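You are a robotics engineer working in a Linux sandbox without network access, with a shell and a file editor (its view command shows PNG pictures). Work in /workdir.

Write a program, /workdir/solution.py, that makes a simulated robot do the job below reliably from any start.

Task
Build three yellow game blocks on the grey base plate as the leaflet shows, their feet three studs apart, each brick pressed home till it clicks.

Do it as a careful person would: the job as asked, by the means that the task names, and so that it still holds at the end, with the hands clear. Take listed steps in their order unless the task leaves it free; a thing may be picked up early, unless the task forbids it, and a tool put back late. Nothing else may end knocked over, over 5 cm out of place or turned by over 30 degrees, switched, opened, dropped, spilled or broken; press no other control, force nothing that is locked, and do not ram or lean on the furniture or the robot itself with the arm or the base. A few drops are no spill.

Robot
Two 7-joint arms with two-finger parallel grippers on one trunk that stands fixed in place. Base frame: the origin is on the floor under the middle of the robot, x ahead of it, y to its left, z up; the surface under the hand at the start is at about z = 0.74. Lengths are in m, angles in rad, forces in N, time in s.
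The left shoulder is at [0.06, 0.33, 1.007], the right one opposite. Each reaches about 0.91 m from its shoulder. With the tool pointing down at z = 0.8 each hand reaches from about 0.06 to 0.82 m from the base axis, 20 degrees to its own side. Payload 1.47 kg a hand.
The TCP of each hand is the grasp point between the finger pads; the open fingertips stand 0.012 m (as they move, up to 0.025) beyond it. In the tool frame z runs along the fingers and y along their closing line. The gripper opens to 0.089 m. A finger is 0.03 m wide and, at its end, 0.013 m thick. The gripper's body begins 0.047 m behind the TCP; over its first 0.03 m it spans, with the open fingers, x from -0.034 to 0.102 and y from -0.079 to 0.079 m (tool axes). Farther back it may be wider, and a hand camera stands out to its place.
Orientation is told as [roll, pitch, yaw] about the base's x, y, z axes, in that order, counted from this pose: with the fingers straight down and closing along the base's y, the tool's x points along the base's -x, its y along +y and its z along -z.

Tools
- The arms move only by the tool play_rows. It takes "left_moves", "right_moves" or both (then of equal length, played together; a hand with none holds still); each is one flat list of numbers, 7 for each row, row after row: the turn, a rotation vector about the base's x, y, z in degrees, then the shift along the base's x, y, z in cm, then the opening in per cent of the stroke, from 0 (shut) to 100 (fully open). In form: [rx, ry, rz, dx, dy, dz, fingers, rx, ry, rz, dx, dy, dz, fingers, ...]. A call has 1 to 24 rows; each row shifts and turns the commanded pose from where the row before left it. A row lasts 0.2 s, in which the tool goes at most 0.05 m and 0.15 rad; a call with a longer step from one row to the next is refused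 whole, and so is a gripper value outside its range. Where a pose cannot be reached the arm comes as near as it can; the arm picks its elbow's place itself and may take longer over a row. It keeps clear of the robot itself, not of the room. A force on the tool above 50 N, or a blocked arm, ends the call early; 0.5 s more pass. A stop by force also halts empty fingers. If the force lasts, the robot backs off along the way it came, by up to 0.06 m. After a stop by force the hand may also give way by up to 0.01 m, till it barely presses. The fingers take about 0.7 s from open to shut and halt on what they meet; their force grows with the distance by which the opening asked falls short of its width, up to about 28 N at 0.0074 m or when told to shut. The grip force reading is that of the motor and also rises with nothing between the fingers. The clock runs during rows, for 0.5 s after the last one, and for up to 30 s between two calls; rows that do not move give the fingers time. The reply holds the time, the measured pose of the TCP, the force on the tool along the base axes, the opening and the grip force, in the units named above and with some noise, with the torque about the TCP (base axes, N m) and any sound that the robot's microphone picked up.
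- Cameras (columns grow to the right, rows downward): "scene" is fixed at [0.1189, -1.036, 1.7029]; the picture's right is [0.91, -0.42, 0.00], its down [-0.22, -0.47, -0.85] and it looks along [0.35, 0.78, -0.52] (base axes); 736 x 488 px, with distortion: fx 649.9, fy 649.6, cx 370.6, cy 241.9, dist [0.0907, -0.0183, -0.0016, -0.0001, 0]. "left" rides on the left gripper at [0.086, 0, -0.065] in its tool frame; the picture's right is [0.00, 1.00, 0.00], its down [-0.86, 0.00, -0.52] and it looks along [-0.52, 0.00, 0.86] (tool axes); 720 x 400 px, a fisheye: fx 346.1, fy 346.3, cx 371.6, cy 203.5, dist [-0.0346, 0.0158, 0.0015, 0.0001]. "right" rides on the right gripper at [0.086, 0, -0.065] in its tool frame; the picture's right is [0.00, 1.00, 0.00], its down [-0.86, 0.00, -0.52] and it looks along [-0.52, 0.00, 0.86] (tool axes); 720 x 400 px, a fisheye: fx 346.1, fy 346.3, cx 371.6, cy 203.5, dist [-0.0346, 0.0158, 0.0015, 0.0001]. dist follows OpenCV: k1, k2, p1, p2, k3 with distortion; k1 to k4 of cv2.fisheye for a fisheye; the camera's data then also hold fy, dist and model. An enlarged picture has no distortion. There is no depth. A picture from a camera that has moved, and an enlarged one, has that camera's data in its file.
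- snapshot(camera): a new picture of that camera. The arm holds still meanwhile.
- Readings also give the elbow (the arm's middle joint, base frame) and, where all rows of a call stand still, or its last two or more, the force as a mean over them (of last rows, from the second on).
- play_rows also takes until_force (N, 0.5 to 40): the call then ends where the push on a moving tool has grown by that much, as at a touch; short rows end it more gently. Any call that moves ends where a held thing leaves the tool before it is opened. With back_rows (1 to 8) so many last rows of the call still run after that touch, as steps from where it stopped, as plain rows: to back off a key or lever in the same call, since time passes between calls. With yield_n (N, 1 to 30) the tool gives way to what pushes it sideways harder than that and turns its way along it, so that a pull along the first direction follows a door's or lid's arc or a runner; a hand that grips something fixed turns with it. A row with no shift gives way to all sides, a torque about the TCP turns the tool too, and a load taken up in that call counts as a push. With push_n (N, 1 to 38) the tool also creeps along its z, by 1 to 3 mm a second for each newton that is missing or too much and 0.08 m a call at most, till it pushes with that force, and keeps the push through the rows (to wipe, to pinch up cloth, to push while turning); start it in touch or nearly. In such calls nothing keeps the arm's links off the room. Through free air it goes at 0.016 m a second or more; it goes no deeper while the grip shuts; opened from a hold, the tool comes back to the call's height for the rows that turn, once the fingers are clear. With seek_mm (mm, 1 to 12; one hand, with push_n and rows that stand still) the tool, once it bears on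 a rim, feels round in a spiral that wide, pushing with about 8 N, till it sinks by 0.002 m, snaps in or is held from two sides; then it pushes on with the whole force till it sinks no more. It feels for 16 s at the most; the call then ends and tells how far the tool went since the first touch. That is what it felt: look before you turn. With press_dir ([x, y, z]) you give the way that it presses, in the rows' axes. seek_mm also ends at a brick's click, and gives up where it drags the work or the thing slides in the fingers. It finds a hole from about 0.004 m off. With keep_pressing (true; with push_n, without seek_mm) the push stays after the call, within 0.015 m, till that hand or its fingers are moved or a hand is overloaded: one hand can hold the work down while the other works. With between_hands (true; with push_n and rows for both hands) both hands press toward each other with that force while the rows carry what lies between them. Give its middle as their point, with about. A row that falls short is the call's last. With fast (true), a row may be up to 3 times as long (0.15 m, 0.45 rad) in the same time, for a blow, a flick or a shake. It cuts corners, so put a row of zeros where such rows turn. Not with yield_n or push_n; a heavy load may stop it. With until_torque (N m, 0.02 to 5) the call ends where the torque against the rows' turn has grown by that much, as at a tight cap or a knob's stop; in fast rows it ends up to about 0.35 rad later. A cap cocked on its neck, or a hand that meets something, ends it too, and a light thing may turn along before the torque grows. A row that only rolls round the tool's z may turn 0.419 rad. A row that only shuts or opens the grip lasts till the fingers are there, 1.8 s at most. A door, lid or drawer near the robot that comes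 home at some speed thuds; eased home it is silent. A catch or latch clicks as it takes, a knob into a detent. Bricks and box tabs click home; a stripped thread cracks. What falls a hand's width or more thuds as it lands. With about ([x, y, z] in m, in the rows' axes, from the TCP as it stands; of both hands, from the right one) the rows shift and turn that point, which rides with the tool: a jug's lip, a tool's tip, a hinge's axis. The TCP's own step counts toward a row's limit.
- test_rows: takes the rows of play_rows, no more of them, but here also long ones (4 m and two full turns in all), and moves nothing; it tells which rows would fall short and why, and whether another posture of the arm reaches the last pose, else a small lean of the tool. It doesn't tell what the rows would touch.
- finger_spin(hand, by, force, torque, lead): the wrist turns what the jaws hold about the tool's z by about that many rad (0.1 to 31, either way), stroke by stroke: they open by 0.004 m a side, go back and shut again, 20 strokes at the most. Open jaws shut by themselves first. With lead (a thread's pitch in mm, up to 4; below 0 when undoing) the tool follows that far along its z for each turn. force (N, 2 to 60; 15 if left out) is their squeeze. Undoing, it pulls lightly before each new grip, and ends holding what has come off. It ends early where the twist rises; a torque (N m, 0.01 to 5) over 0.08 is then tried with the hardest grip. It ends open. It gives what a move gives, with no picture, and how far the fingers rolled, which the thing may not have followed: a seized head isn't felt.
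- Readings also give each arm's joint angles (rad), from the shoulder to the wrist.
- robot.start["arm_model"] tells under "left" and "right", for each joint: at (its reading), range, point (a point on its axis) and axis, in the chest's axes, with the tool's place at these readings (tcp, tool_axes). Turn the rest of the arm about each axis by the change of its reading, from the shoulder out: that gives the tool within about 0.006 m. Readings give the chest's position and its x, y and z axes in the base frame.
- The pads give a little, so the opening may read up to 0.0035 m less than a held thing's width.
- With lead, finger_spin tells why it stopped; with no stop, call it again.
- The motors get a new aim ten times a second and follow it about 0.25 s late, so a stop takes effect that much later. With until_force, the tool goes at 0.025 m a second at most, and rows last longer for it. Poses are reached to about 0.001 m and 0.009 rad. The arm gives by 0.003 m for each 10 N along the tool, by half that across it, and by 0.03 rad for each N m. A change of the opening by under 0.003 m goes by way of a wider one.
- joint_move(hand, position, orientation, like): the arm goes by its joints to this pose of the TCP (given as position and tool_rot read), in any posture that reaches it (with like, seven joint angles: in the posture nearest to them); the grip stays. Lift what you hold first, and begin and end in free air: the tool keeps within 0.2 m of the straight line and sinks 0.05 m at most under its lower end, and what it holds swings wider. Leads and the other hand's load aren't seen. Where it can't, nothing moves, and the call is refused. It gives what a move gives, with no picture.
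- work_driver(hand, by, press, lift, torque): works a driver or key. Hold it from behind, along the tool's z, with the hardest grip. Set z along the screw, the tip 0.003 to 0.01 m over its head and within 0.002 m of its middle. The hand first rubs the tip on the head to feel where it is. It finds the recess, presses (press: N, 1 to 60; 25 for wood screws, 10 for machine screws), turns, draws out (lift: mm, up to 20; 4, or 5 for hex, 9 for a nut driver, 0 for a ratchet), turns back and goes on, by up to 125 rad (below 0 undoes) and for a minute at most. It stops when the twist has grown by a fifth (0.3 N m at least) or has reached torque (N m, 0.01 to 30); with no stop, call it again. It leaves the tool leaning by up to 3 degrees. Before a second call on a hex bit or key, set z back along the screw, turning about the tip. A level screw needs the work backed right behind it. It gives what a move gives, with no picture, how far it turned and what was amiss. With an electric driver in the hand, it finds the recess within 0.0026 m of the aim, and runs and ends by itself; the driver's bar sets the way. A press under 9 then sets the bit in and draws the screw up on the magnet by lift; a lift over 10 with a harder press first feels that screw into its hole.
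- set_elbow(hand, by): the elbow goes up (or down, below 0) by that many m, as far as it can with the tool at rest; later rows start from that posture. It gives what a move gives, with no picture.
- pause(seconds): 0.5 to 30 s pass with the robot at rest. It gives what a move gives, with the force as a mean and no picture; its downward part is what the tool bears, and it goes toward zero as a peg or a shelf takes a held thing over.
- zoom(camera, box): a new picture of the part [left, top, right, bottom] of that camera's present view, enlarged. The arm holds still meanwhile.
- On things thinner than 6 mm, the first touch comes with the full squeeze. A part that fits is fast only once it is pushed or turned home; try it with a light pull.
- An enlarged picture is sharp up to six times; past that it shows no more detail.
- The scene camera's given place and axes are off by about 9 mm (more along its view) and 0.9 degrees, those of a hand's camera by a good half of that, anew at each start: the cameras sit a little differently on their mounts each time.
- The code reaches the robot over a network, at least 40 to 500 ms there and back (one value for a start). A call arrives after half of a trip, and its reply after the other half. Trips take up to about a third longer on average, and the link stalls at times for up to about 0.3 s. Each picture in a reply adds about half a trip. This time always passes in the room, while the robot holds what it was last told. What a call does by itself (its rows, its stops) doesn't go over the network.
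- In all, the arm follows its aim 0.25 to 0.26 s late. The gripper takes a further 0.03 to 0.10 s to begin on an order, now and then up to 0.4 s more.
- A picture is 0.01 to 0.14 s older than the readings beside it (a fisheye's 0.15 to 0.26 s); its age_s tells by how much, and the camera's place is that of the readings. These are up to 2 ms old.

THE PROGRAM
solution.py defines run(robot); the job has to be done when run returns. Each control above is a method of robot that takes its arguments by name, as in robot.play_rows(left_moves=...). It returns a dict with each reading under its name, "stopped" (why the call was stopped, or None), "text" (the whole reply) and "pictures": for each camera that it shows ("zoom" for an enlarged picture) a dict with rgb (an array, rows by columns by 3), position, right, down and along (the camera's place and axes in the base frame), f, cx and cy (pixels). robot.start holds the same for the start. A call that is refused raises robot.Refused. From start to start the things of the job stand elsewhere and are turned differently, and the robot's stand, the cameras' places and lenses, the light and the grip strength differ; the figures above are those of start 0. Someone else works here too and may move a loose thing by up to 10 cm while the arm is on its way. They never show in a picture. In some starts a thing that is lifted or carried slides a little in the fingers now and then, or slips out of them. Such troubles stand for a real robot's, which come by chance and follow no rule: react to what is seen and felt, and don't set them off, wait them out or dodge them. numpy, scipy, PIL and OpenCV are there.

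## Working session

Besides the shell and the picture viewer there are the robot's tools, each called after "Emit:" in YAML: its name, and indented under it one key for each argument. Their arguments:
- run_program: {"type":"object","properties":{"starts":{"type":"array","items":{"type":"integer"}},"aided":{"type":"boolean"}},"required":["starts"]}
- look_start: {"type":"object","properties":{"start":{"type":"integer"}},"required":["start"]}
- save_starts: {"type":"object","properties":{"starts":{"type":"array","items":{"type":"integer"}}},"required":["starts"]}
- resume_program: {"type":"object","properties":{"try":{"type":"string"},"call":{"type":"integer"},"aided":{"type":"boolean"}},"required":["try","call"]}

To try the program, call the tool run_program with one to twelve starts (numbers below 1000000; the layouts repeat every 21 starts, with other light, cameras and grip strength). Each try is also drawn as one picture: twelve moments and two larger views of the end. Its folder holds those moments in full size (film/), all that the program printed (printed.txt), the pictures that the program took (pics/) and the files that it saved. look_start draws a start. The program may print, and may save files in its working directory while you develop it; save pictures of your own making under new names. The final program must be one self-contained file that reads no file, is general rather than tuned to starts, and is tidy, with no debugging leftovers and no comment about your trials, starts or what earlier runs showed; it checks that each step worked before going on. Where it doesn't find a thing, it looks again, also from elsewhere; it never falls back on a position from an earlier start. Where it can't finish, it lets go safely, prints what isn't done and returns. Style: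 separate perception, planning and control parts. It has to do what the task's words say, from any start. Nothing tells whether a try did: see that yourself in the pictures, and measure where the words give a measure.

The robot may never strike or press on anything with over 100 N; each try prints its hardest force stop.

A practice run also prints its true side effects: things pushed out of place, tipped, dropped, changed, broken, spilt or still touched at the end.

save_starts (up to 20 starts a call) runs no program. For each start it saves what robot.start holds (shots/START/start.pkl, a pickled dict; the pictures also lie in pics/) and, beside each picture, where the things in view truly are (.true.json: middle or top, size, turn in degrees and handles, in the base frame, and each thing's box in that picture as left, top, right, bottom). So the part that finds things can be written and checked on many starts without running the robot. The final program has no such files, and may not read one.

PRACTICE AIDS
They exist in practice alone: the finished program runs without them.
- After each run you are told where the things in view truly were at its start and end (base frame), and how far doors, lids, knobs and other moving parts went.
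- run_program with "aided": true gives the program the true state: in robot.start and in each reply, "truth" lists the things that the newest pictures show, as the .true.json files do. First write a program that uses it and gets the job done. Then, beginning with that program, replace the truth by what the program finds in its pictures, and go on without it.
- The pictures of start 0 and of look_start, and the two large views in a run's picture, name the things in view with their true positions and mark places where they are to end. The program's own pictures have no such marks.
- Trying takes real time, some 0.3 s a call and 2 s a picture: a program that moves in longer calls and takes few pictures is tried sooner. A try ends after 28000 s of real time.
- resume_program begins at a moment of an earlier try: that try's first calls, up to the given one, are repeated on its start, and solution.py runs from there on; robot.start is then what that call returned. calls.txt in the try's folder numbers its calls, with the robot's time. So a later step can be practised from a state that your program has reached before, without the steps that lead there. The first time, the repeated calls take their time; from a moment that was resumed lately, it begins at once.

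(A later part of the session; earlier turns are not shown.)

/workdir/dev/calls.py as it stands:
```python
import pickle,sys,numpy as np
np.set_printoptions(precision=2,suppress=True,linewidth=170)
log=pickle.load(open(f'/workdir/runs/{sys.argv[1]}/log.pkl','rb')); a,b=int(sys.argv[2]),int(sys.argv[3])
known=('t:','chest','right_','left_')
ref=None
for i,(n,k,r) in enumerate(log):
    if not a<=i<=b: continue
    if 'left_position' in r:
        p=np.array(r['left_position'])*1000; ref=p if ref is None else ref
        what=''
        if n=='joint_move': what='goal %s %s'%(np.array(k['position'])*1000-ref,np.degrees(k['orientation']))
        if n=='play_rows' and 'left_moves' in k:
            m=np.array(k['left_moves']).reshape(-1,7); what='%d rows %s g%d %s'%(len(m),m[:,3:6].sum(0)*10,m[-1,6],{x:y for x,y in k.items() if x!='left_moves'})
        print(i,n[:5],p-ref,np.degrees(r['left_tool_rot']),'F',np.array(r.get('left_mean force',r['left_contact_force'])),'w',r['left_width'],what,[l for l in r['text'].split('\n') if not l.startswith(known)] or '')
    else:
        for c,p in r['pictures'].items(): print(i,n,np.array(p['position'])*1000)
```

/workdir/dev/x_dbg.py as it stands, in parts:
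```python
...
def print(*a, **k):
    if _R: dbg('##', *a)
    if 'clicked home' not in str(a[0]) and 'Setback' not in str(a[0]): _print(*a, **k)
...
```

```bash
cd /workdir/dev; python3 calls.py 028_start21 384 436 2>&1 | cut -c1-260; cat f3e_stray.py f3d_scene.py
```

```text
384 play_ [0. 0. 0.] [ -0.17   0.11 171.6 ] F [-0.69  0.23  2.27] w 0.0003 4 rows [ 0.  0. -2.] g0 {'yield_n': 30} ["left joints allow a turn about the tool's z of: [4.014, -3.316]"]
385 play_ [-0.1  0.  -1.3] [  0.11  -0.06 171.72] F [ 0.61 -0.15 23.87] w 0.0003 10 rows [ -6.66   2.3  -17.01] g0 {} ["left joints allow a turn about the tool's z of: [4.014, -3.316]", 'heard: click']
386 play_ [-1.7  0.6  9. ] [  0.    -0.17 171.72] F [-0.2 -0.4 -1.6] w 0.0003 4 rows [ 5.95 -2.05 27.19] g0 {} ["left joints allow a turn about the tool's z of: [4.014, -3.316]"]
387 pause [-1.3  0.6  9.1] [  0.    -0.17 171.72] F [ 0.    0.19 -0.17] w 0.0003  
388 zoom [643.3  60.6 862.9]
389 play_ [-1.9  1.7 45.3] [  0.    -0.11 130.92] F [0.39 0.2  0.24] w 0.0885 9 rows [-0.72  0.89 36.34] g100 {} ["left joints allow a turn about the tool's z of: [2.618, -4.014]"]
390 joint [-1.7  2.1 45.5] [  0.11   0.11 130.98] F [ 0.6 -0.4 -0.1] w 0.0885 goal [-2.02  1.49 45.44] [  0.    -0.09 130.86] 
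391 play_ [-3.   1.5 51.8] [ 0.11 -0.11 90.01] F [-0.46 -0.13 -0.35] w 0.0885 9 rows [-0.72  0.89  6.34] g100 {} ["left joints allow a turn about the tool's z of: [1.745, -4.887]"]
392 pause [-3.   1.5 51.8] [ 0.11 -0.11 90.01] F [-0.03  0.19  0.25] w 0.0885  
393 zoom [556.6 -12.4 905.6]
394 play_ [18.   2.  49.8] [  -0.23  -14.67 -180.02] F [ 0.02 -0.06 -0.19] w 0.0885 15 rows [20.23 -0.44 -2.51] g100 {} ["left joints allow a turn about the tool's z of: [3.316, -3.142]"]
395 pause [18.   2.  49.9] [  -0.23  -14.67 -180.02] F [ 0.2   0.09 -0.18] w 0.0885  
396 zoom [676.7  74.3 879.6]
397 play_ [ 8.6  2.4 65.8] [   0.     -8.31 -139.29] F [-0.16 -0.08  0.72] w 0.0885 9 rows [-9.44 -1.02 15.89] g100 {} ["left joints allow a turn about the tool's z of: [3.84, -2.618]"]
398 joint [ 8.2  1.1 66. ] [  -0.11   -8.02 -138.88] F [-0.2 -0.1  0.4] w 0.0885 goal [ 8.56  0.98 65.79] [  -0.12   -8.   -139.11] 
399 play_ [-2.6 -0.5 51.5] [  0.17  -0.17 -90.13] F [-0.03  0.16 -0.13] w 0.0885 10 rows [-11.32  -1.23 -13.93] g100 {} ["left joints allow a turn about the tool's z of: [5.061, -1.571]"]
400 pause [-2.6 -0.6 51.5] [  0.17  -0.17 -90.13] F [-0.17  0.24  0.07] w 0.0885  
401 zoom [556.2 158.5 905.6]
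402 play_ [-15.6 246.6  22.1] [ -0.29   0.4  -32.6 ] F [-0.4   0.27  0.39] w 0.0415 11 rows [-13.39 247.21 -29.24] g46 {} ["left joints allow a turn about the tool's z of: [5.585, -1.222]"]
403 pause [-15.6 246.5  22.1] [ -0.29   0.4  -32.6 ] F [-0.25 -0.04  0.08] w 0.0415  
404 zoom [471.4 365.5 876.7]
405 play_ [-16.7 246.6 -18.4] [  0.    -0.11 -32.09] F [-0.6 -0.6  0.2] w 0.0415 1 rows [ -0.12  -0.84 -41.85] g46 {'until_force': 4} ["left joints allow a turn about the tool's z of: [6.283, -1.222]"]
406 joint [-15.6 245.6 -22.6] [  0.06  -0.11 -32.09] F [-0.1  0.1 -0.1] w 0.0415 goal [-15.72 245.66 -22.75] [  0.     0.   -32.32] 
407 play_ [-15.7 245.8 -22.6] [  0.06  -0.11 -32.09] F [ 0.04 -0.05  0.12] w 0.0321 1 rows [0. 0. 0.] g0 {} ["left joints allow a turn about the tool's z of: [6.283, -1.222]"]
408 pause [-15.7 245.8 -22.6] [  0.06  -0.11 -32.09] F [-0.25  0.33 -0.09] w 0.0315  
409 zoom [470.2 364.4 831.4]
410 play_ [-12.3 123.3  29.1] [   0.11    0.06 -110.01] F [-0.2   0.27 -0.15] w 0.0315 14 rows [   3.97 -122.03   51.74] g0 {} ["left joints allow a turn about the tool's z of: [4.538, -2.269]"]
411 joint [-11.6 123.2  29. ] [   0.      0.06 -109.89] F [0.1 0.1 0. ] w 0.0315 goal [-11.73 123.77  29.14] [   0.1    -0.12 -110.02] 
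412 play_ [-7.8  1.7 14.3] [  0.29  -0.29 172.23] F [ 0.13 -0.15 -0.08] w 0.0315 14 rows [   3.97 -122.03  -14.98] g0 {} ["left joints allow a turn about the tool's z of: [4.014, -3.316]"]
413 pause [-7.8  1.9 14.2] [  0.29  -0.29 172.23] F [ 0.03 -0.19 -0.2 ] w 0.0315  
414 zoom [636.7  63.  868. ]
415 play_ [-7.8  1.5  1.1] [ -0.23   0.   172.17] F [ 0.  -0.6  0.8] w 0.0315 1 rows [  0.    -0.02 -16.85] g0 {'until_force': 4} ["left joints allow a turn about the tool's z of: [4.014, -3.316]", "stopped in row 1 (left hand): the force on the tool changed b
416 play_ [-7.8  1.3  1.1] [ -0.23   0.   172.17] F [-0.39  0.22  0.55] w 0.0315 1 rows [0. 0. 0.] g0 {} ["left joints allow a turn about the tool's z of: [4.014, -3.316]"]
417 pause [-7.8  1.3  1.1] [ -0.23   0.   172.17] F [ 0.04  0.39 -0.22] w 0.0315  
418 play_ [-18.1 -25.2  92.6] [   0.      9.68 -139.4 ] F [0.   0.04 0.01] w 0.0315 10 rows [-10.62 -27.96  91.03] g0 {} ["left joints allow a turn about the tool's z of: [4.363, -2.443]"]
419 joint [-18.1 -26.4  91.8] [   0.     9.8 -139. ] F [ 0.1  0.4 -0.5] w 0.0315 goal [-18.42 -26.66  92.13] [  -0.12   10.   -138.92] 
420 play_ [-29.8 -55.1 139.7] [ -0.17  20.   -90.3 ] F [ 0.2   0.03 -0.01] w 0.0315 10 rows [-10.62 -27.96  47.98] g0 {} ["left joints allow a turn about the tool's z of: [5.411, -1.396]"]
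421 pause [-29.8 -54.9 139.6] [ -0.17  20.   -90.3 ] F [ 0.15 -0.03 -0.35] w 0.0315  
422 snapshot [ 529.7   76.4 1019.2]
423 play_ [-28.1 107.6 139.5] [  0.11  19.88 -89.78] F [ 0.04  0.38 -0.35] w 0.0315 7 rows [  0.76 160.34   0.54] g0 {} ["left joints allow a turn about the tool's z of: [5.061, -1.745]"]
424 pause [-28.1 107.4 139.5] [  0.11  19.88 -89.78] F [-0.15  0.02 -0.47] w 0.0315  
425 snapshot [ 530.6  239.2 1019.3]
426 play_ [-27.7 178.7 156.2] [  0.11  19.88 -89.78] F [-0.06  0.01  0.17] w 0.0315 5 rows [-0.44 72.43 15.26] g0 {} ["left joints allow a turn about the tool's z of: [5.061, -1.92]"]
427 joint [-28.3 179.5 154.6] [  0.    19.88 -89.78] F [0.  0.8 0.2] w 0.0315 goal [-28.54 179.83 154.76] [  0.06  19.93 -89.88] 
428 play_ [-30.1 270.4 140.1] [  0.    19.88 -89.78] F [-0.05  0.41 -0.27] w 0.0315 6 rows [ -0.55  90.54 -14.68] g0 {} ["left joints allow a turn about the tool's z of: [4.887, -2.094]"]
429 pause [-29.9 270.1 140.1] [  0.    19.88 -89.78] F [-0.09 -0.07 -0.33] w 0.0315  
430 snapshot [ 528.9  401.5 1019.7]
431 play_ [-55.9 291.5  69.4] [  0.17  14.5  -89.73] F [ 0.49 -0.02 -0.68] w 0.0315 5 rows [-27.17  19.62 -71.86] g0 {} ["left joints allow a turn about the tool's z of: [4.712, -2.269]"]
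432 pause [-55.7 291.4  69.5] [  0.17  14.5  -89.78] F [ 0.13 -0.02 -0.19] w 0.0315  
433 zoom [502.8 431.2 943.1]
434 play_ [-47.3 298.9  66.3] [ -0.29  14.5  -21.31] F [-0.32 -0.38 -0.24] w 0.0315 12 rows [ 8.72  8.13 -1.23] g0 {} ["left joints allow a turn about the tool's z of: [5.76, -1.047]"]
435 pause [-47.4 298.9  66.3] [ -0.29  14.5  -21.31] F [-0.3  -0.04 -0.51] w 0.0315  
436 zoom [449.  396.2 939.9]


class StrayFinder:
    """Finds bricks in any pose, from the yellow in some enlarged views that nothing known explains."""

    HALF = (BRICK + UP * STUD_HEIGHT / 2) / 2
    MARKS = Box(-HALF, HALF).skin(0.0081)
    FAR = 0.004                 # a larger misfit counts no more than this

    def __init__(self, scene, views, point, radius):
        self.scene, self.views = scene, views
        self.raster = Raster(point[:2] - radius - 0.03, point[:2] + radius + 0.03, 0.001)
        self.floor = scene.floor(self.raster)
        self.random = np.random.default_rng(0)
        self.known = [*scene.built_boxes(0.0005),
                      *(BRICK_SHAPE.box(brick.pose, 0.002, studs=True) for brick in scene.loose if brick.sure)]
        self.yellow, self.off_yellow = [], []
        for view in views:
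            yellow = (view.yellowness - TopView(scene, view).table_tint > TopView.YELLOW) | (view.rgb[..., 0] > 240)
            possible = (yellow | (view.hidden() > 0)).astype(np.uint8)
            self.yellow.append(yellow)
            self.off_yellow.append(cv2.distanceTransform(1 - possible, cv2.DIST_L2, 3) / view.scale(point))
        cells = self.raster.at(0)[::3, ::3].reshape(-1, 3)
        cells = cells[(np.linalg.norm(cells[:, :2] - point[:2], axis=1) < radius) & (scene.room.depth(cells) > 0.003)]
        cells[:, 2] = sample(self.floor, self.raster.pixels(cells[:, :2]))
        self.places = np.concatenate([cells + UP * height for height in (0.005, 0.009, 0.013)])

    def unexplained(self):
        """For each view, an image that is 1 where it is yellow for no known reason."""
        images = []
        for view, yellow in zip(self.views, self.yellow):
            image = (yellow & (view.hidden(self.known, 0.0005) == 0)).astype(np.uint8)
            images.append(cv2.morphologyEx(image, cv2.MORPH_OPEN, np.ones((4, 4), np.uint8)))
        return images

    def seed(self, images):
        """A point inside an unexplained brick, or None."""
        votes = np.zeros(len(self.places))
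        for view, image, off in zip(self.views, images, self.off_yellow):
            uv = view.project(self.places)
            near = cv2.GaussianBlur(image.astype(np.float32), (0, 0), 0.003 * view.scale(self.places[0]))
            seen = view.lens.covers(uv)
            votes += np.where(seen, np.sqrt(sample(near, uv)) - sample(off, uv) / 0.001, -0.5)
        return self.places[votes.argmax()] if votes.max() > 0.35 * len(self.views) else None

    def grazing_rays(self, images, seed):
        """Origins and directions of rays that touch the rim of the unexplained yellow near seed."""
        origins, directions = [], []
        for view, image in zip(self.views, images):
            uv = np.argwhere(image > cv2.erode(image, np.ones((3, 3), np.uint8)))[:, ::-1]
            uv = uv[np.linalg.norm(uv - view.project(seed), axis=1) < 0.028 * view.scale(seed)]
            rays = view.lens.rays(uv[self.random.permutation(len(uv))[:40]]) @ view.camera[:3, :3].T
            directions.extend(rays)
            origins.extend([view.eye] * len(rays))
        return np.array(origins), np.array(directions)

    def misfits(self, middles, turns, rays):
        """For each candidate: how far it stands out of the yellow, leaves yellow uncovered, and floats."""
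        marks = middles[:, None] + self.MARKS @ turns.transpose(0, 2, 1)
        outside = np.mean([np.minimum(sample(off, view.project(marks)), self.FAR).mean(axis=1)
                           for view, off in zip(self.views, self.off_yellow)], axis=0)
        afloat = np.abs((marks[..., 2] - sample(self.floor, self.raster.pixels(marks[..., :2]))).min(axis=1))
        origins, directions = (rays[0] - middles[:, None]) @ turns, rays[1] @ turns
        j, k = [1, 2, 0], [2, 0, 1]
        passes = (np.abs(np.cross(origins, directions)) - self.HALF[j] * np.abs(directions[..., k])
                  - self.HALF[k] * np.abs(directions[..., j])) / (np.hypot(directions[..., j], directions[..., k]) + 1e-9)
        return 3 * outside + np.clip(passes.max(axis=2), 0, self.FAR).mean(axis=1) + 0.1 * afloat

    def candidates(self, seed, rays):
        """A few different poses that fit the yellow, bred from many random ones."""
        random, count = self.random, 2400
        faces = Rotation.from_rotvec(np.pi / 2 * np.array([(0, 0, 0), (1, 0, 0), (0, 1, 0)]))[random.choice([0, 0, 1, 1, 2], count)]
        turns = (Rotation.from_rotvec(UP * random.uniform(0, np.pi, (count, 1))) * faces).as_matrix()
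        middles = np.tile(seed, (count, 1))
        for spread in 0.8 ** np.arange(14):
            sizes = spread * random.uniform(0, 1, (len(middles), 1)) * (np.arange(len(middles)) >= 120)[:, None]
            middles = middles + 0.007 * sizes * random.normal(size=middles.shape)
            turns = Rotation.from_rotvec(0.6 * sizes * random.normal(size=middles.shape)).as_matrix() @ turns
            best = np.tile(np.argsort(self.misfits(middles, turns, rays))[:120], 12)
            middles, turns = middles[best], turns[best]
        chosen = []
        for middle, R in zip(middles[:120], turns[:120]):
            if all(np.linalg.norm(middle - m) > 0.0015 or np.abs(np.diag(R.T @ r)).min() < 0.99 for m, r in chosen):
                chosen.append((middle, R))
        return [pose(middle, R @ turn([flip, 0, 0])) @ pose(-UP * self.HALF[2]) for middle, R in chosen[:3] for flip in (0, np.pi)]

    def refined(self, guess):
        """The evidence of the edges for a brick near guess, and that brick."""
        place = guess
        for reaches in ((8, 5, 3), (4, 3, 2, 2)):
            outlines = [o for o in (Outline(view, place, ONE_BRICK, self.known) for view in self.views) if len(o) > 10]
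            if len(outlines) < 2:
                return -np.inf, Brick(guess, False)
            place = fit_pose(outlines, place, ANYHOW, reaches)
        agreement = np.concatenate([o.agreement(place) for o in outlines])
        sure = agreement.mean() > GOOD_FIT and len(agreement) > 200
        return (agreement - 0.2).sum(), Brick(place if sure else guess, sure)

    def bricks(self, most):
        """The bricks found, one after another."""
        for _ in range(most):
            images = self.unexplained()
            seed = self.seed(images)
            if seed is None:
                return
            _, brick = max(map(self.refined, self.candidates(seed, self.grazing_rays(images, seed))), key=lambda found: found[0])
            self.known.append(BRICK_SHAPE.box(brick.pose, 0.001, studs=True))
            yield brick


@dataclass(eq=False)
class Brick:
    """A loose brick; it is sure once its edges were matched in a picture."""
    pose: np.ndarray
    sure: bool = True

    @property
    def middle(self):
        return apply(self.pose, UP * BRICK[2] / 2)


@dataclass
class Hold:
    """The brick in the hand: its pose in the tool frame, and whether that is true enough to build with."""
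    pose: np.ndarray
    span: float
    true: bool


class Scene:
    """What is known of the table: the room, the plate, and where each brick is."""

    def __init__(self):
        self.table_z = NOMINAL_TABLE_Z
        self.slack = 0.006          # how far the camera may misplace things
        self.room = None
        self.plate = None
        self.todo = leaflet_slots()
        self.built = []
        self.loose = []
        self.hold = None
        self.perched = None         # the seat in which a brick waits to be pressed home
        self.stale = True           # whether things may have moved unseen

    def note_built(self):
        self.built.append(self.todo.pop(0))

    def unaccounted(self):
        """How many of the bricks still needed are not known for sure."""
        return len(self.todo) - sum(brick.sure for brick in self.loose) - (self.hold is not None)

    def parts(self):
        return [(PLATE_SHAPE, np.eye(4)), *((BRICK_SHAPE, slot) for slot in self.built)]

    def built_boxes(self, grow=0.0):
        return [BRICK_SHAPE.box(self.plate @ slot, grow, studs=True) for slot in self.built]

    def loose_boxes(self, grow=0.0, but=None):
        return [BRICK_SHAPE.box(brick.pose, grow, studs=True) for brick in self.loose if brick is not but]

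    def held_boxes(self, view, grow):
        return [] if self.hold is None else [BRICK_SHAPE.box(view.tool @ self.hold.pose, grow, studs=True)]

    def plate_gap(self, points):
        """How far points are beside the plate; below zero they are over it."""
        return Box((*-PLATE[:2] / 2, -1), (*PLATE[:2] / 2, 1), self.plate).distance(points)

    def floor(self, raster):
        """For each cell the height of the table, of the plate, or of what is built on it."""
        floor = np.full(raster.xy.shape[:2], self.table_z, np.float32)
        for box in (PLATE_SHAPE.box(self.plate, studs=True), *self.built_boxes()):
            inside = box.distance(raster.at(box.centre[2])) < -0.001
            floor[inside] = np.maximum(floor[inside], box.centre[2] + box.half[2])
        return floor

    def is_upright(self, brick):
        """Whether a brick stands on the table with its studs up."""
        return brick.pose[2, 2] > 0.997 and abs(brick.pose[2, 3] - self.table_z) < 0.0012

    def brick_near(self, point, reach):
        near = [brick for brick in self.loose if np.linalg.norm(brick.middle - point) < reach]
        return min(near, key=lambda brick: np.linalg.norm(brick.middle - point), default=None)

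    def note_bricks(self, view):
        """Bring the loose bricks up to date, as far as the view shows them."""
        finder = BrickFinder(self, view, self.held_boxes(view, 0.005))
        self.loose = [brick for brick in self.loose if not finder.sees_all_of(brick.pose)]
        fresh = []
        for place, quality in sorted(map(finder.refine, finder.guesses()), key=lambda found: -found[1]):
            beside_plate = self.plate_gap(BRICK_SHAPE.box(place).skin(0.004)).min() > -0.001
            brick = Brick(place, quality > GOOD_FIT and beside_plate)
            other = self.brick_near(brick.middle, 0.015 if brick.sure else 0.028)
            if other is not None:
                if other in fresh or not brick.sure or other.sure:
                    continue
                self.loose.remove(other)
            self.loose.append(brick)
            fresh.append(brick)
```

View /workdir/runs/028_start21/film.png

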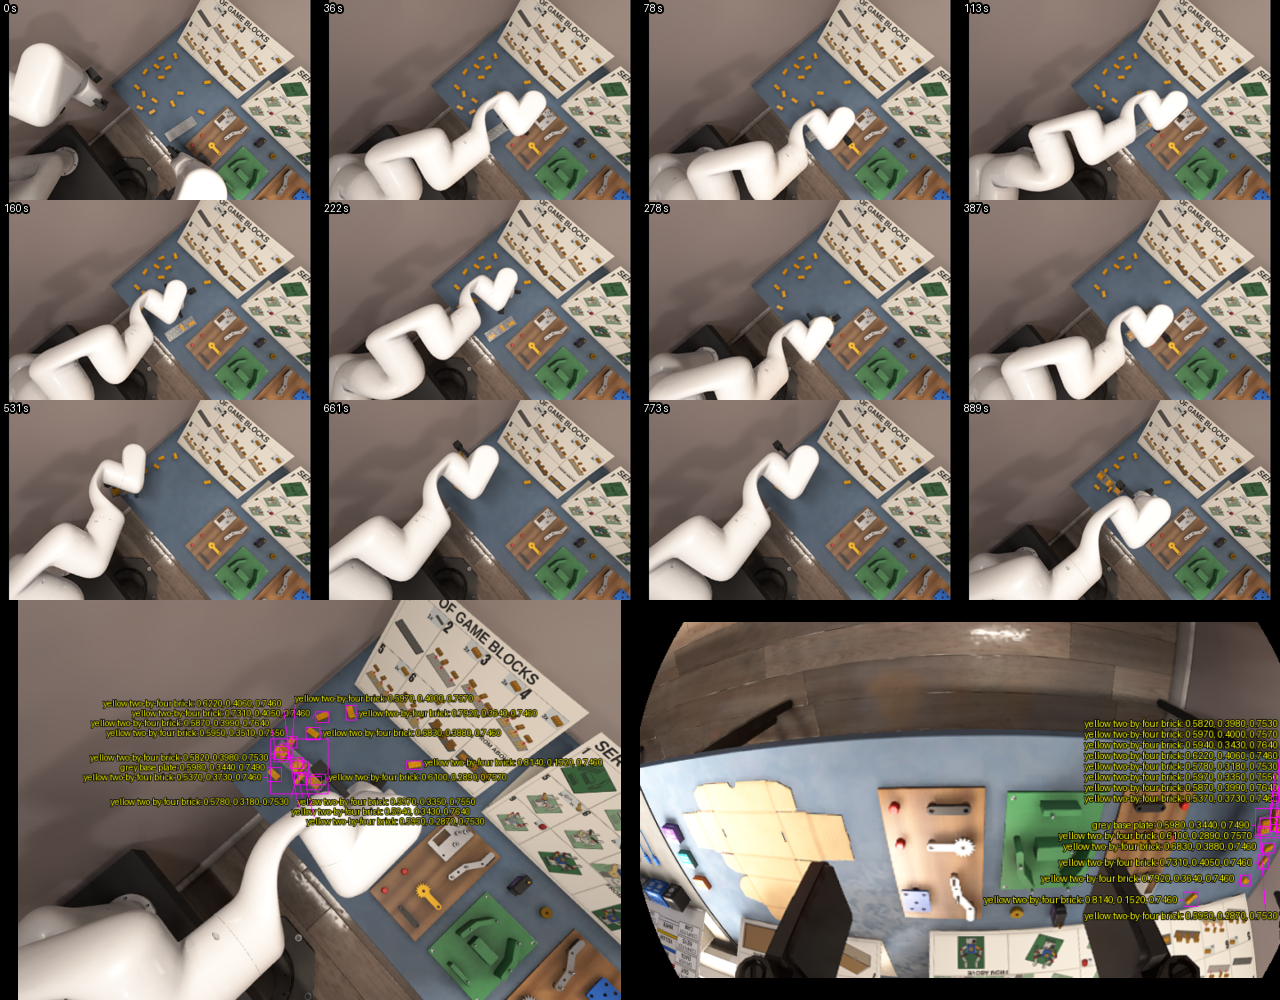

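```bash
cd /workdir/dev; python3 calls.py 028_start21 415 415 2>&1 | cut -c1-1200; cat t_q.py; cat calls.py; ls ../runs/028_start21/pics | sed -n '68,82p'; cat harness.py x_dbg.py
```

```text
415 play_ [0. 0. 0.] [ -0.23   0.   172.17] F [ 0.  -0.6  0.8] w 0.0315 1 rows [  0.    -0.02 -16.85] g0 {'until_force': 4} ["left joints allow a turn about the tool's z of: [4.014, -3.316]", "stopped in row 1 (left hand): the force on the tool changed by as much as was asked; the commanded pose now lies on the row's line, as far along as the tool got"]
from lib import *
import base64,zlib
def scene_of(st):
    sc=Scene(); sc.table_z=st['table_z']; sc.room=Room(*(Border(*b) for b in st['room'])); sc.plate=st['plate']; sc.built=list(st['built']); sc.slack=0.002; return sc
def load(d):
    st0,states=pickle.load(open(f'/workdir/runs/{d}/states.pkl','rb'))
    st=st0 or states[min(states)]
    log,pics=run_pics(d)
    return st,states,[(i,n,View(p,st['mount'],r['left_width']),r) for i,n,p,r in pics]
if __name__=='__main__':
  for d in sys.argv[1:]:
    st,states,pics=load(d); sc=scene_of(st); sc.built=[]
    out={'left':[],'zoom':[]}
    for i,n,v,r in pics[:40]:
        if r['left_width']<0.035: continue
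        f=BrickFinder(sc,v)
        for g in f.guesses():
            b,q=f.refine(g)
            if PLATE_SHAPE.box(sc.plate).distance(b[:3,3])<0.03 or not f.sees_all_of(b): continue
            o=Outline(v,b,ONE_BRICK); out[n].append((o.quality(b,~o.on_stud),o.quality(b,o.on_stud),v.scale(b[:3,3])/1000,i,b[0,3],b[1,3]))
    for n,a in out.items():
        a=np.array(a)
        if len(a): print(d,n,len(a),np.percentile(a[:,0],[0,10,50]),np.percentile(a[:,1],[0,10,50])); print(a[np.argsort(a[:,1])[:6]])
import pickle,sys,numpy as np
np.set_printoptions(precision=2,suppress=True,linewidth=170)
log=pickle.load(open(f'/workdir/runs/{sys.argv[1]}/log.pkl','rb')); a,b=int(sys.argv[2]),int(sys.argv[3])
known=('t:','chest','right_','left_')
ref=None
for i,(n,k,r) in enumerate(log):
    if not a<=i<=b: continue
    if 'left_position' in r:
        p=np.array(r['left_position'])*1000; ref=p if ref is None else ref
        what=''
        if n=='joint_move': what='goal %s %s'%(np.array(k['position'])*1000-ref,np.degrees(k['orientation']))
        if n=='play_rows' and 'left_moves' in k:
            m=np.array(k['left_moves']).reshape(-1,7); what='%d rows %s g%d %s'%(len(m),m[:,3:6].sum(0)*10,m[-1,6],{x:y for x,y in k.items() if x!='left_moves'})
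        print(i,n[:5],p-ref,np.degrees(r['left_tool_rot']),'F',np.array(r.get('left_mean force',r['left_contact_force'])),'w',r['left_width'],what,[l for l in r['text'].split('\n') if not l.startswith(known)] or '')
    else:
        for c,p in r['pictures'].items(): print(i,n,np.array(p['position'])*1000)
183_zoom.png
190_zoom.json
190_zoom.png
197_zoom.json
197_zoom.png
205_zoom.json
205_zoom.png
208_zoom.json
208_zoom.png
214_zoom.json
214_zoom.png
220_zoom.json
220_zoom.png
226_zoom.json
226_zoom.png


# ---------------- dev harness
import pickle as _pk, time as _time
class _Rec:
    def __init__(s, robot):
        s._r = robot; s.start = robot.start; s.Refused = robot.Refused; s.log = [('start', {}, robot.start)]; s.truth = robot.start.get('truth'); s.t = robot.start.get('t', 0)
    def __getattr__(s, name):
        f = getattr(s._r, name)
        def g(**k):
            r = f(**k)
            if r.get('truth') is not None and r.get('pictures'): s.truth = r['truth']
            s.t = r.get('t', s.t)
            c = dict(r); c['pictures'] = {n: {**p, 'rgb': cv2.imencode('.png', p['rgb'], [cv2.IMWRITE_PNG_COMPRESSION, 1])[1].tobytes() if s.keep else None} for n, p in (r.get('pictures') or {}).items()}
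            s.log.append((name, k, c)); return r
        return g
    keep = False
    def dump(s): _pk.dump(s.log, open('log.pkl', 'wb'))

np.set_printoptions(precision=2, suppress=True, linewidth=170)
def fmt(T): return str(T[:3, 3] * 1000) + str(np.degrees(rotvec_of(T)) if T[2, 2] > 0 else np.degrees([yaw_of(T), np.arcsin(T[2, 0])]))
_R = []
def dbg(*a):
    open('dbg.txt', 'a').write(' '.join(['%d/%d %.0fs' % (len(_R[0].log) - 1, sum(len(r['pictures']) for _, _, r in _R[0].log[1:]), _R[0].t)] + [str(x) for x in a]) + '\n') if _R else _print(*a)
_print = print
def print(*a, **k):
    if _R: dbg('##', *a)
    if 'clicked home' not in str(a[0]) and 'Setback' not in str(a[0]): _print(*a, **k)
LIMIT, SETBACKS, STEPS, STATE, SCRIPT = 15, 10, 130, None, None
def get_state(job, start):
    sc = job.scene; r = sc.room; p = dict(start['pictures']['left']); p['rgb'] = p['rgb'].shape if hasattr(p['rgb'], 'shape') else p['rgb']
    return dict(mount=job.arm.mount, table_z=sc.table_z, room=[(b.point, b.inward) for b in (r.wall, r.front, r.leaflet, r.board)], plate=sc.plate, built=list(sc.built),
                loose=[(b.pose, b.sure) for b in sc.loose], hold=sc.hold and (sc.hold.pose, sc.hold.span, sc.hold.true), perched=sc.perched, opening=job.arm.opening, bias=job.arm.bias,
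                start={k: start[k] for k in ('arm_model', 'chest position', 'chest axes')}, pic=p, stale=sc.stale, failed=list(job.picker.failed), tool=job.arm.tool, joints=job.arm.joints)
def make_job(robot, st):
    if st is None: return Job(robot)
    robot.start = {**robot.start, **st['start'], 'pictures': {'left': {**st['pic'], 'rgb': np.zeros(st['pic']['rgb'], np.uint8)}}}
    job = Job(robot); sc = job.scene; job.arm.mount = st['mount']; sc.table_z = st['table_z']; sc.room = Room(*(Border(*b) for b in st['room'])); sc.plate = st['plate']; sc.built = list(st['built']); sc.todo = sc.todo[len(sc.built):]
    sc.loose = [Brick(*b) for b in st['loose']]; sc.hold = st['hold'] and Hold(*st['hold']); sc.perched = st['perched']; job.arm.opening = st['opening']; job.arm.bias = st['bias']
    sc.slack = 0.002; job.scout.calibrated = True; sc.stale = st.get('stale', False); job.picker.failed = list(st.get('failed', []))
    return job
class _Done(Exception): pass
def run(robot):
    import base64, zlib, traceback
    robot = _Rec(robot); _R.append(robot); states = {}
    st = STATE and _pk.loads(zlib.decompress(base64.b64decode(STATE)))
    try:
        job = make_job(robot, st); job.MOST_SETBACKS = SETBACKS; job.MOST_STEPS = STEPS; step = job.step; job.limit = LIMIT
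        def hook():
            if job.scout.calibrated: states[len(robot.log) - 1] = get_state(job, robot.start)
            if len(job.scene.built) >= job.limit: raise _Done()
            return step()
        job.step = hook
        SCRIPT(job) if SCRIPT else job.run() if st is None else (job.build(), job.finish())
    except _Done: print('limit')
    except Exception: dbg(traceback.format_exc()); print('CRASH', traceback.format_exc()[-300:])
    finally: robot.dump(); _pk.dump((st, states), open('states.pkl', 'wb'))
```

```bash
cd /workdir; ls runs/028_start21/pics | grep png | sed -n '66,84p' | tr '\n' ' '; python3 - <<'E'
import cv2,numpy as np,glob
d='runs/028_start21/pics/'
fs=sorted(glob.glob(d+'*.png'))
sel=[f for f in fs if any(f.split('/')[-1].startswith(str(n)) for n in (387,388,389,393,394,401,402,414,415,422,423,425,426))]
print(sel)
ims=[cv2.resize(cv2.imread(f),(500,400)) for f in sel[:6]]
cv2.imwrite('pics/v.png',np.vstack([np.hstack(ims[:3]),np.hstack(ims[3:6])]))
E
```

```text
384_zoom.png 391_zoom.png 399_zoom.png 402_zoom.png 408_zoom.png 411_zoom.png 417_zoom.png 423_zoom.png 431_zoom.png 436_zoom.png 439_zoom.png 445_zoom.png 448_zoom.png 453_zoom.png 458_zoom.png 467_left.png 470_left.png 475_left.png 478_zoom.png ['runs/028_start21/pics/402_zoom.png', 'runs/028_start21/pics/423_zoom.png']Traceback (most recent call last):
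  File "<stdin>", line 7, in <module>
    return _nx.concatenate(arrs, 1, dtype=dtype, casting=casting)
           ~~~~~~~~~~~~~~~^^^^^^^^^^^^^^^^^^^^^^^^^^^^^^^^^^^^^^^
ValueError: need at least one array to concatenate
```

View /workdir/pics/v.png

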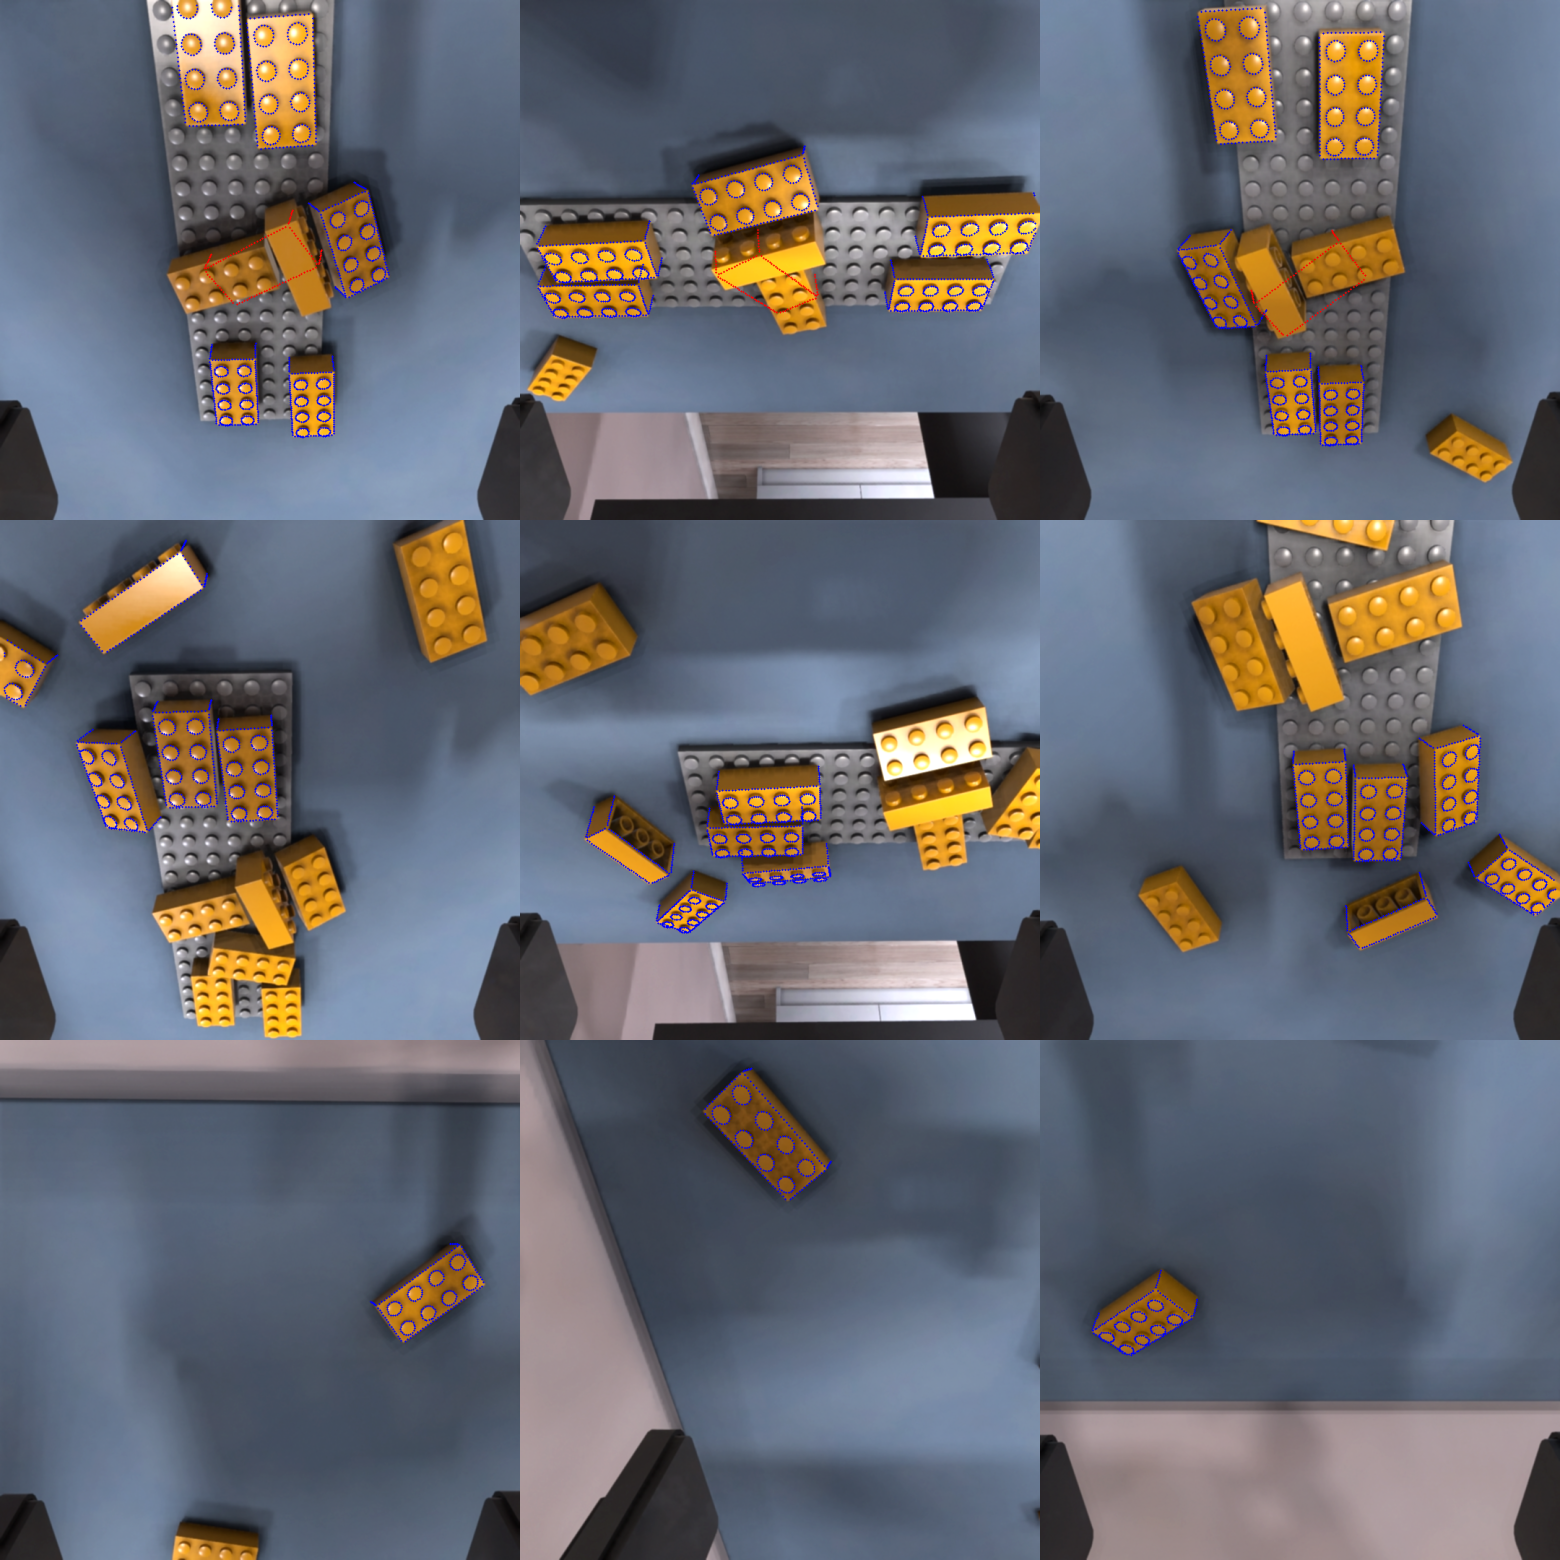

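```bash
cd /workdir; cat > dev/mont.py <<'E'
import cv2,numpy as np,glob,sys
# mont.py RUN idx... (1-based picture count as in dbg)
d='/workdir/runs/%s/pics/'%sys.argv[1]
fs=sorted((f for f in glob.glob(d+'*.png') if not f.split('/')[-1].startswith('000')),key=lambda f:int(f.split('/')[-1].split('_')[0]))
sel=[fs[int(a)-1] for a in sys.argv[2:]]; print([f.split('/')[-1] for f in sel])
H=400; ims=[]
for f in sel:
    im=cv2.imread(f); s=min(H/im.shape[0],480/im.shape[1]); im=cv2.resize(im,None,fx=s,fy=s,interpolation=cv2.INTER_AREA); c=np.zeros((H,480,3),np.uint8); c[:im.shape[0],:im.shape[1]]=im; ims.append(c)
while len(ims)%3: ims.append(ims[0]*0)
cv2.imwrite('/workdir/pics/v.png',np.vstack([np.hstack(ims[i:i+3]) for i in range(0,len(ims),3)]))
E
python3 dev/mont.py 028_start21 71 73 77 78 79 80
```

```text
['431_zoom.png', '439_zoom.png', '458_zoom.png', '467_left.png', '470_left.png', '475_left.png']
```

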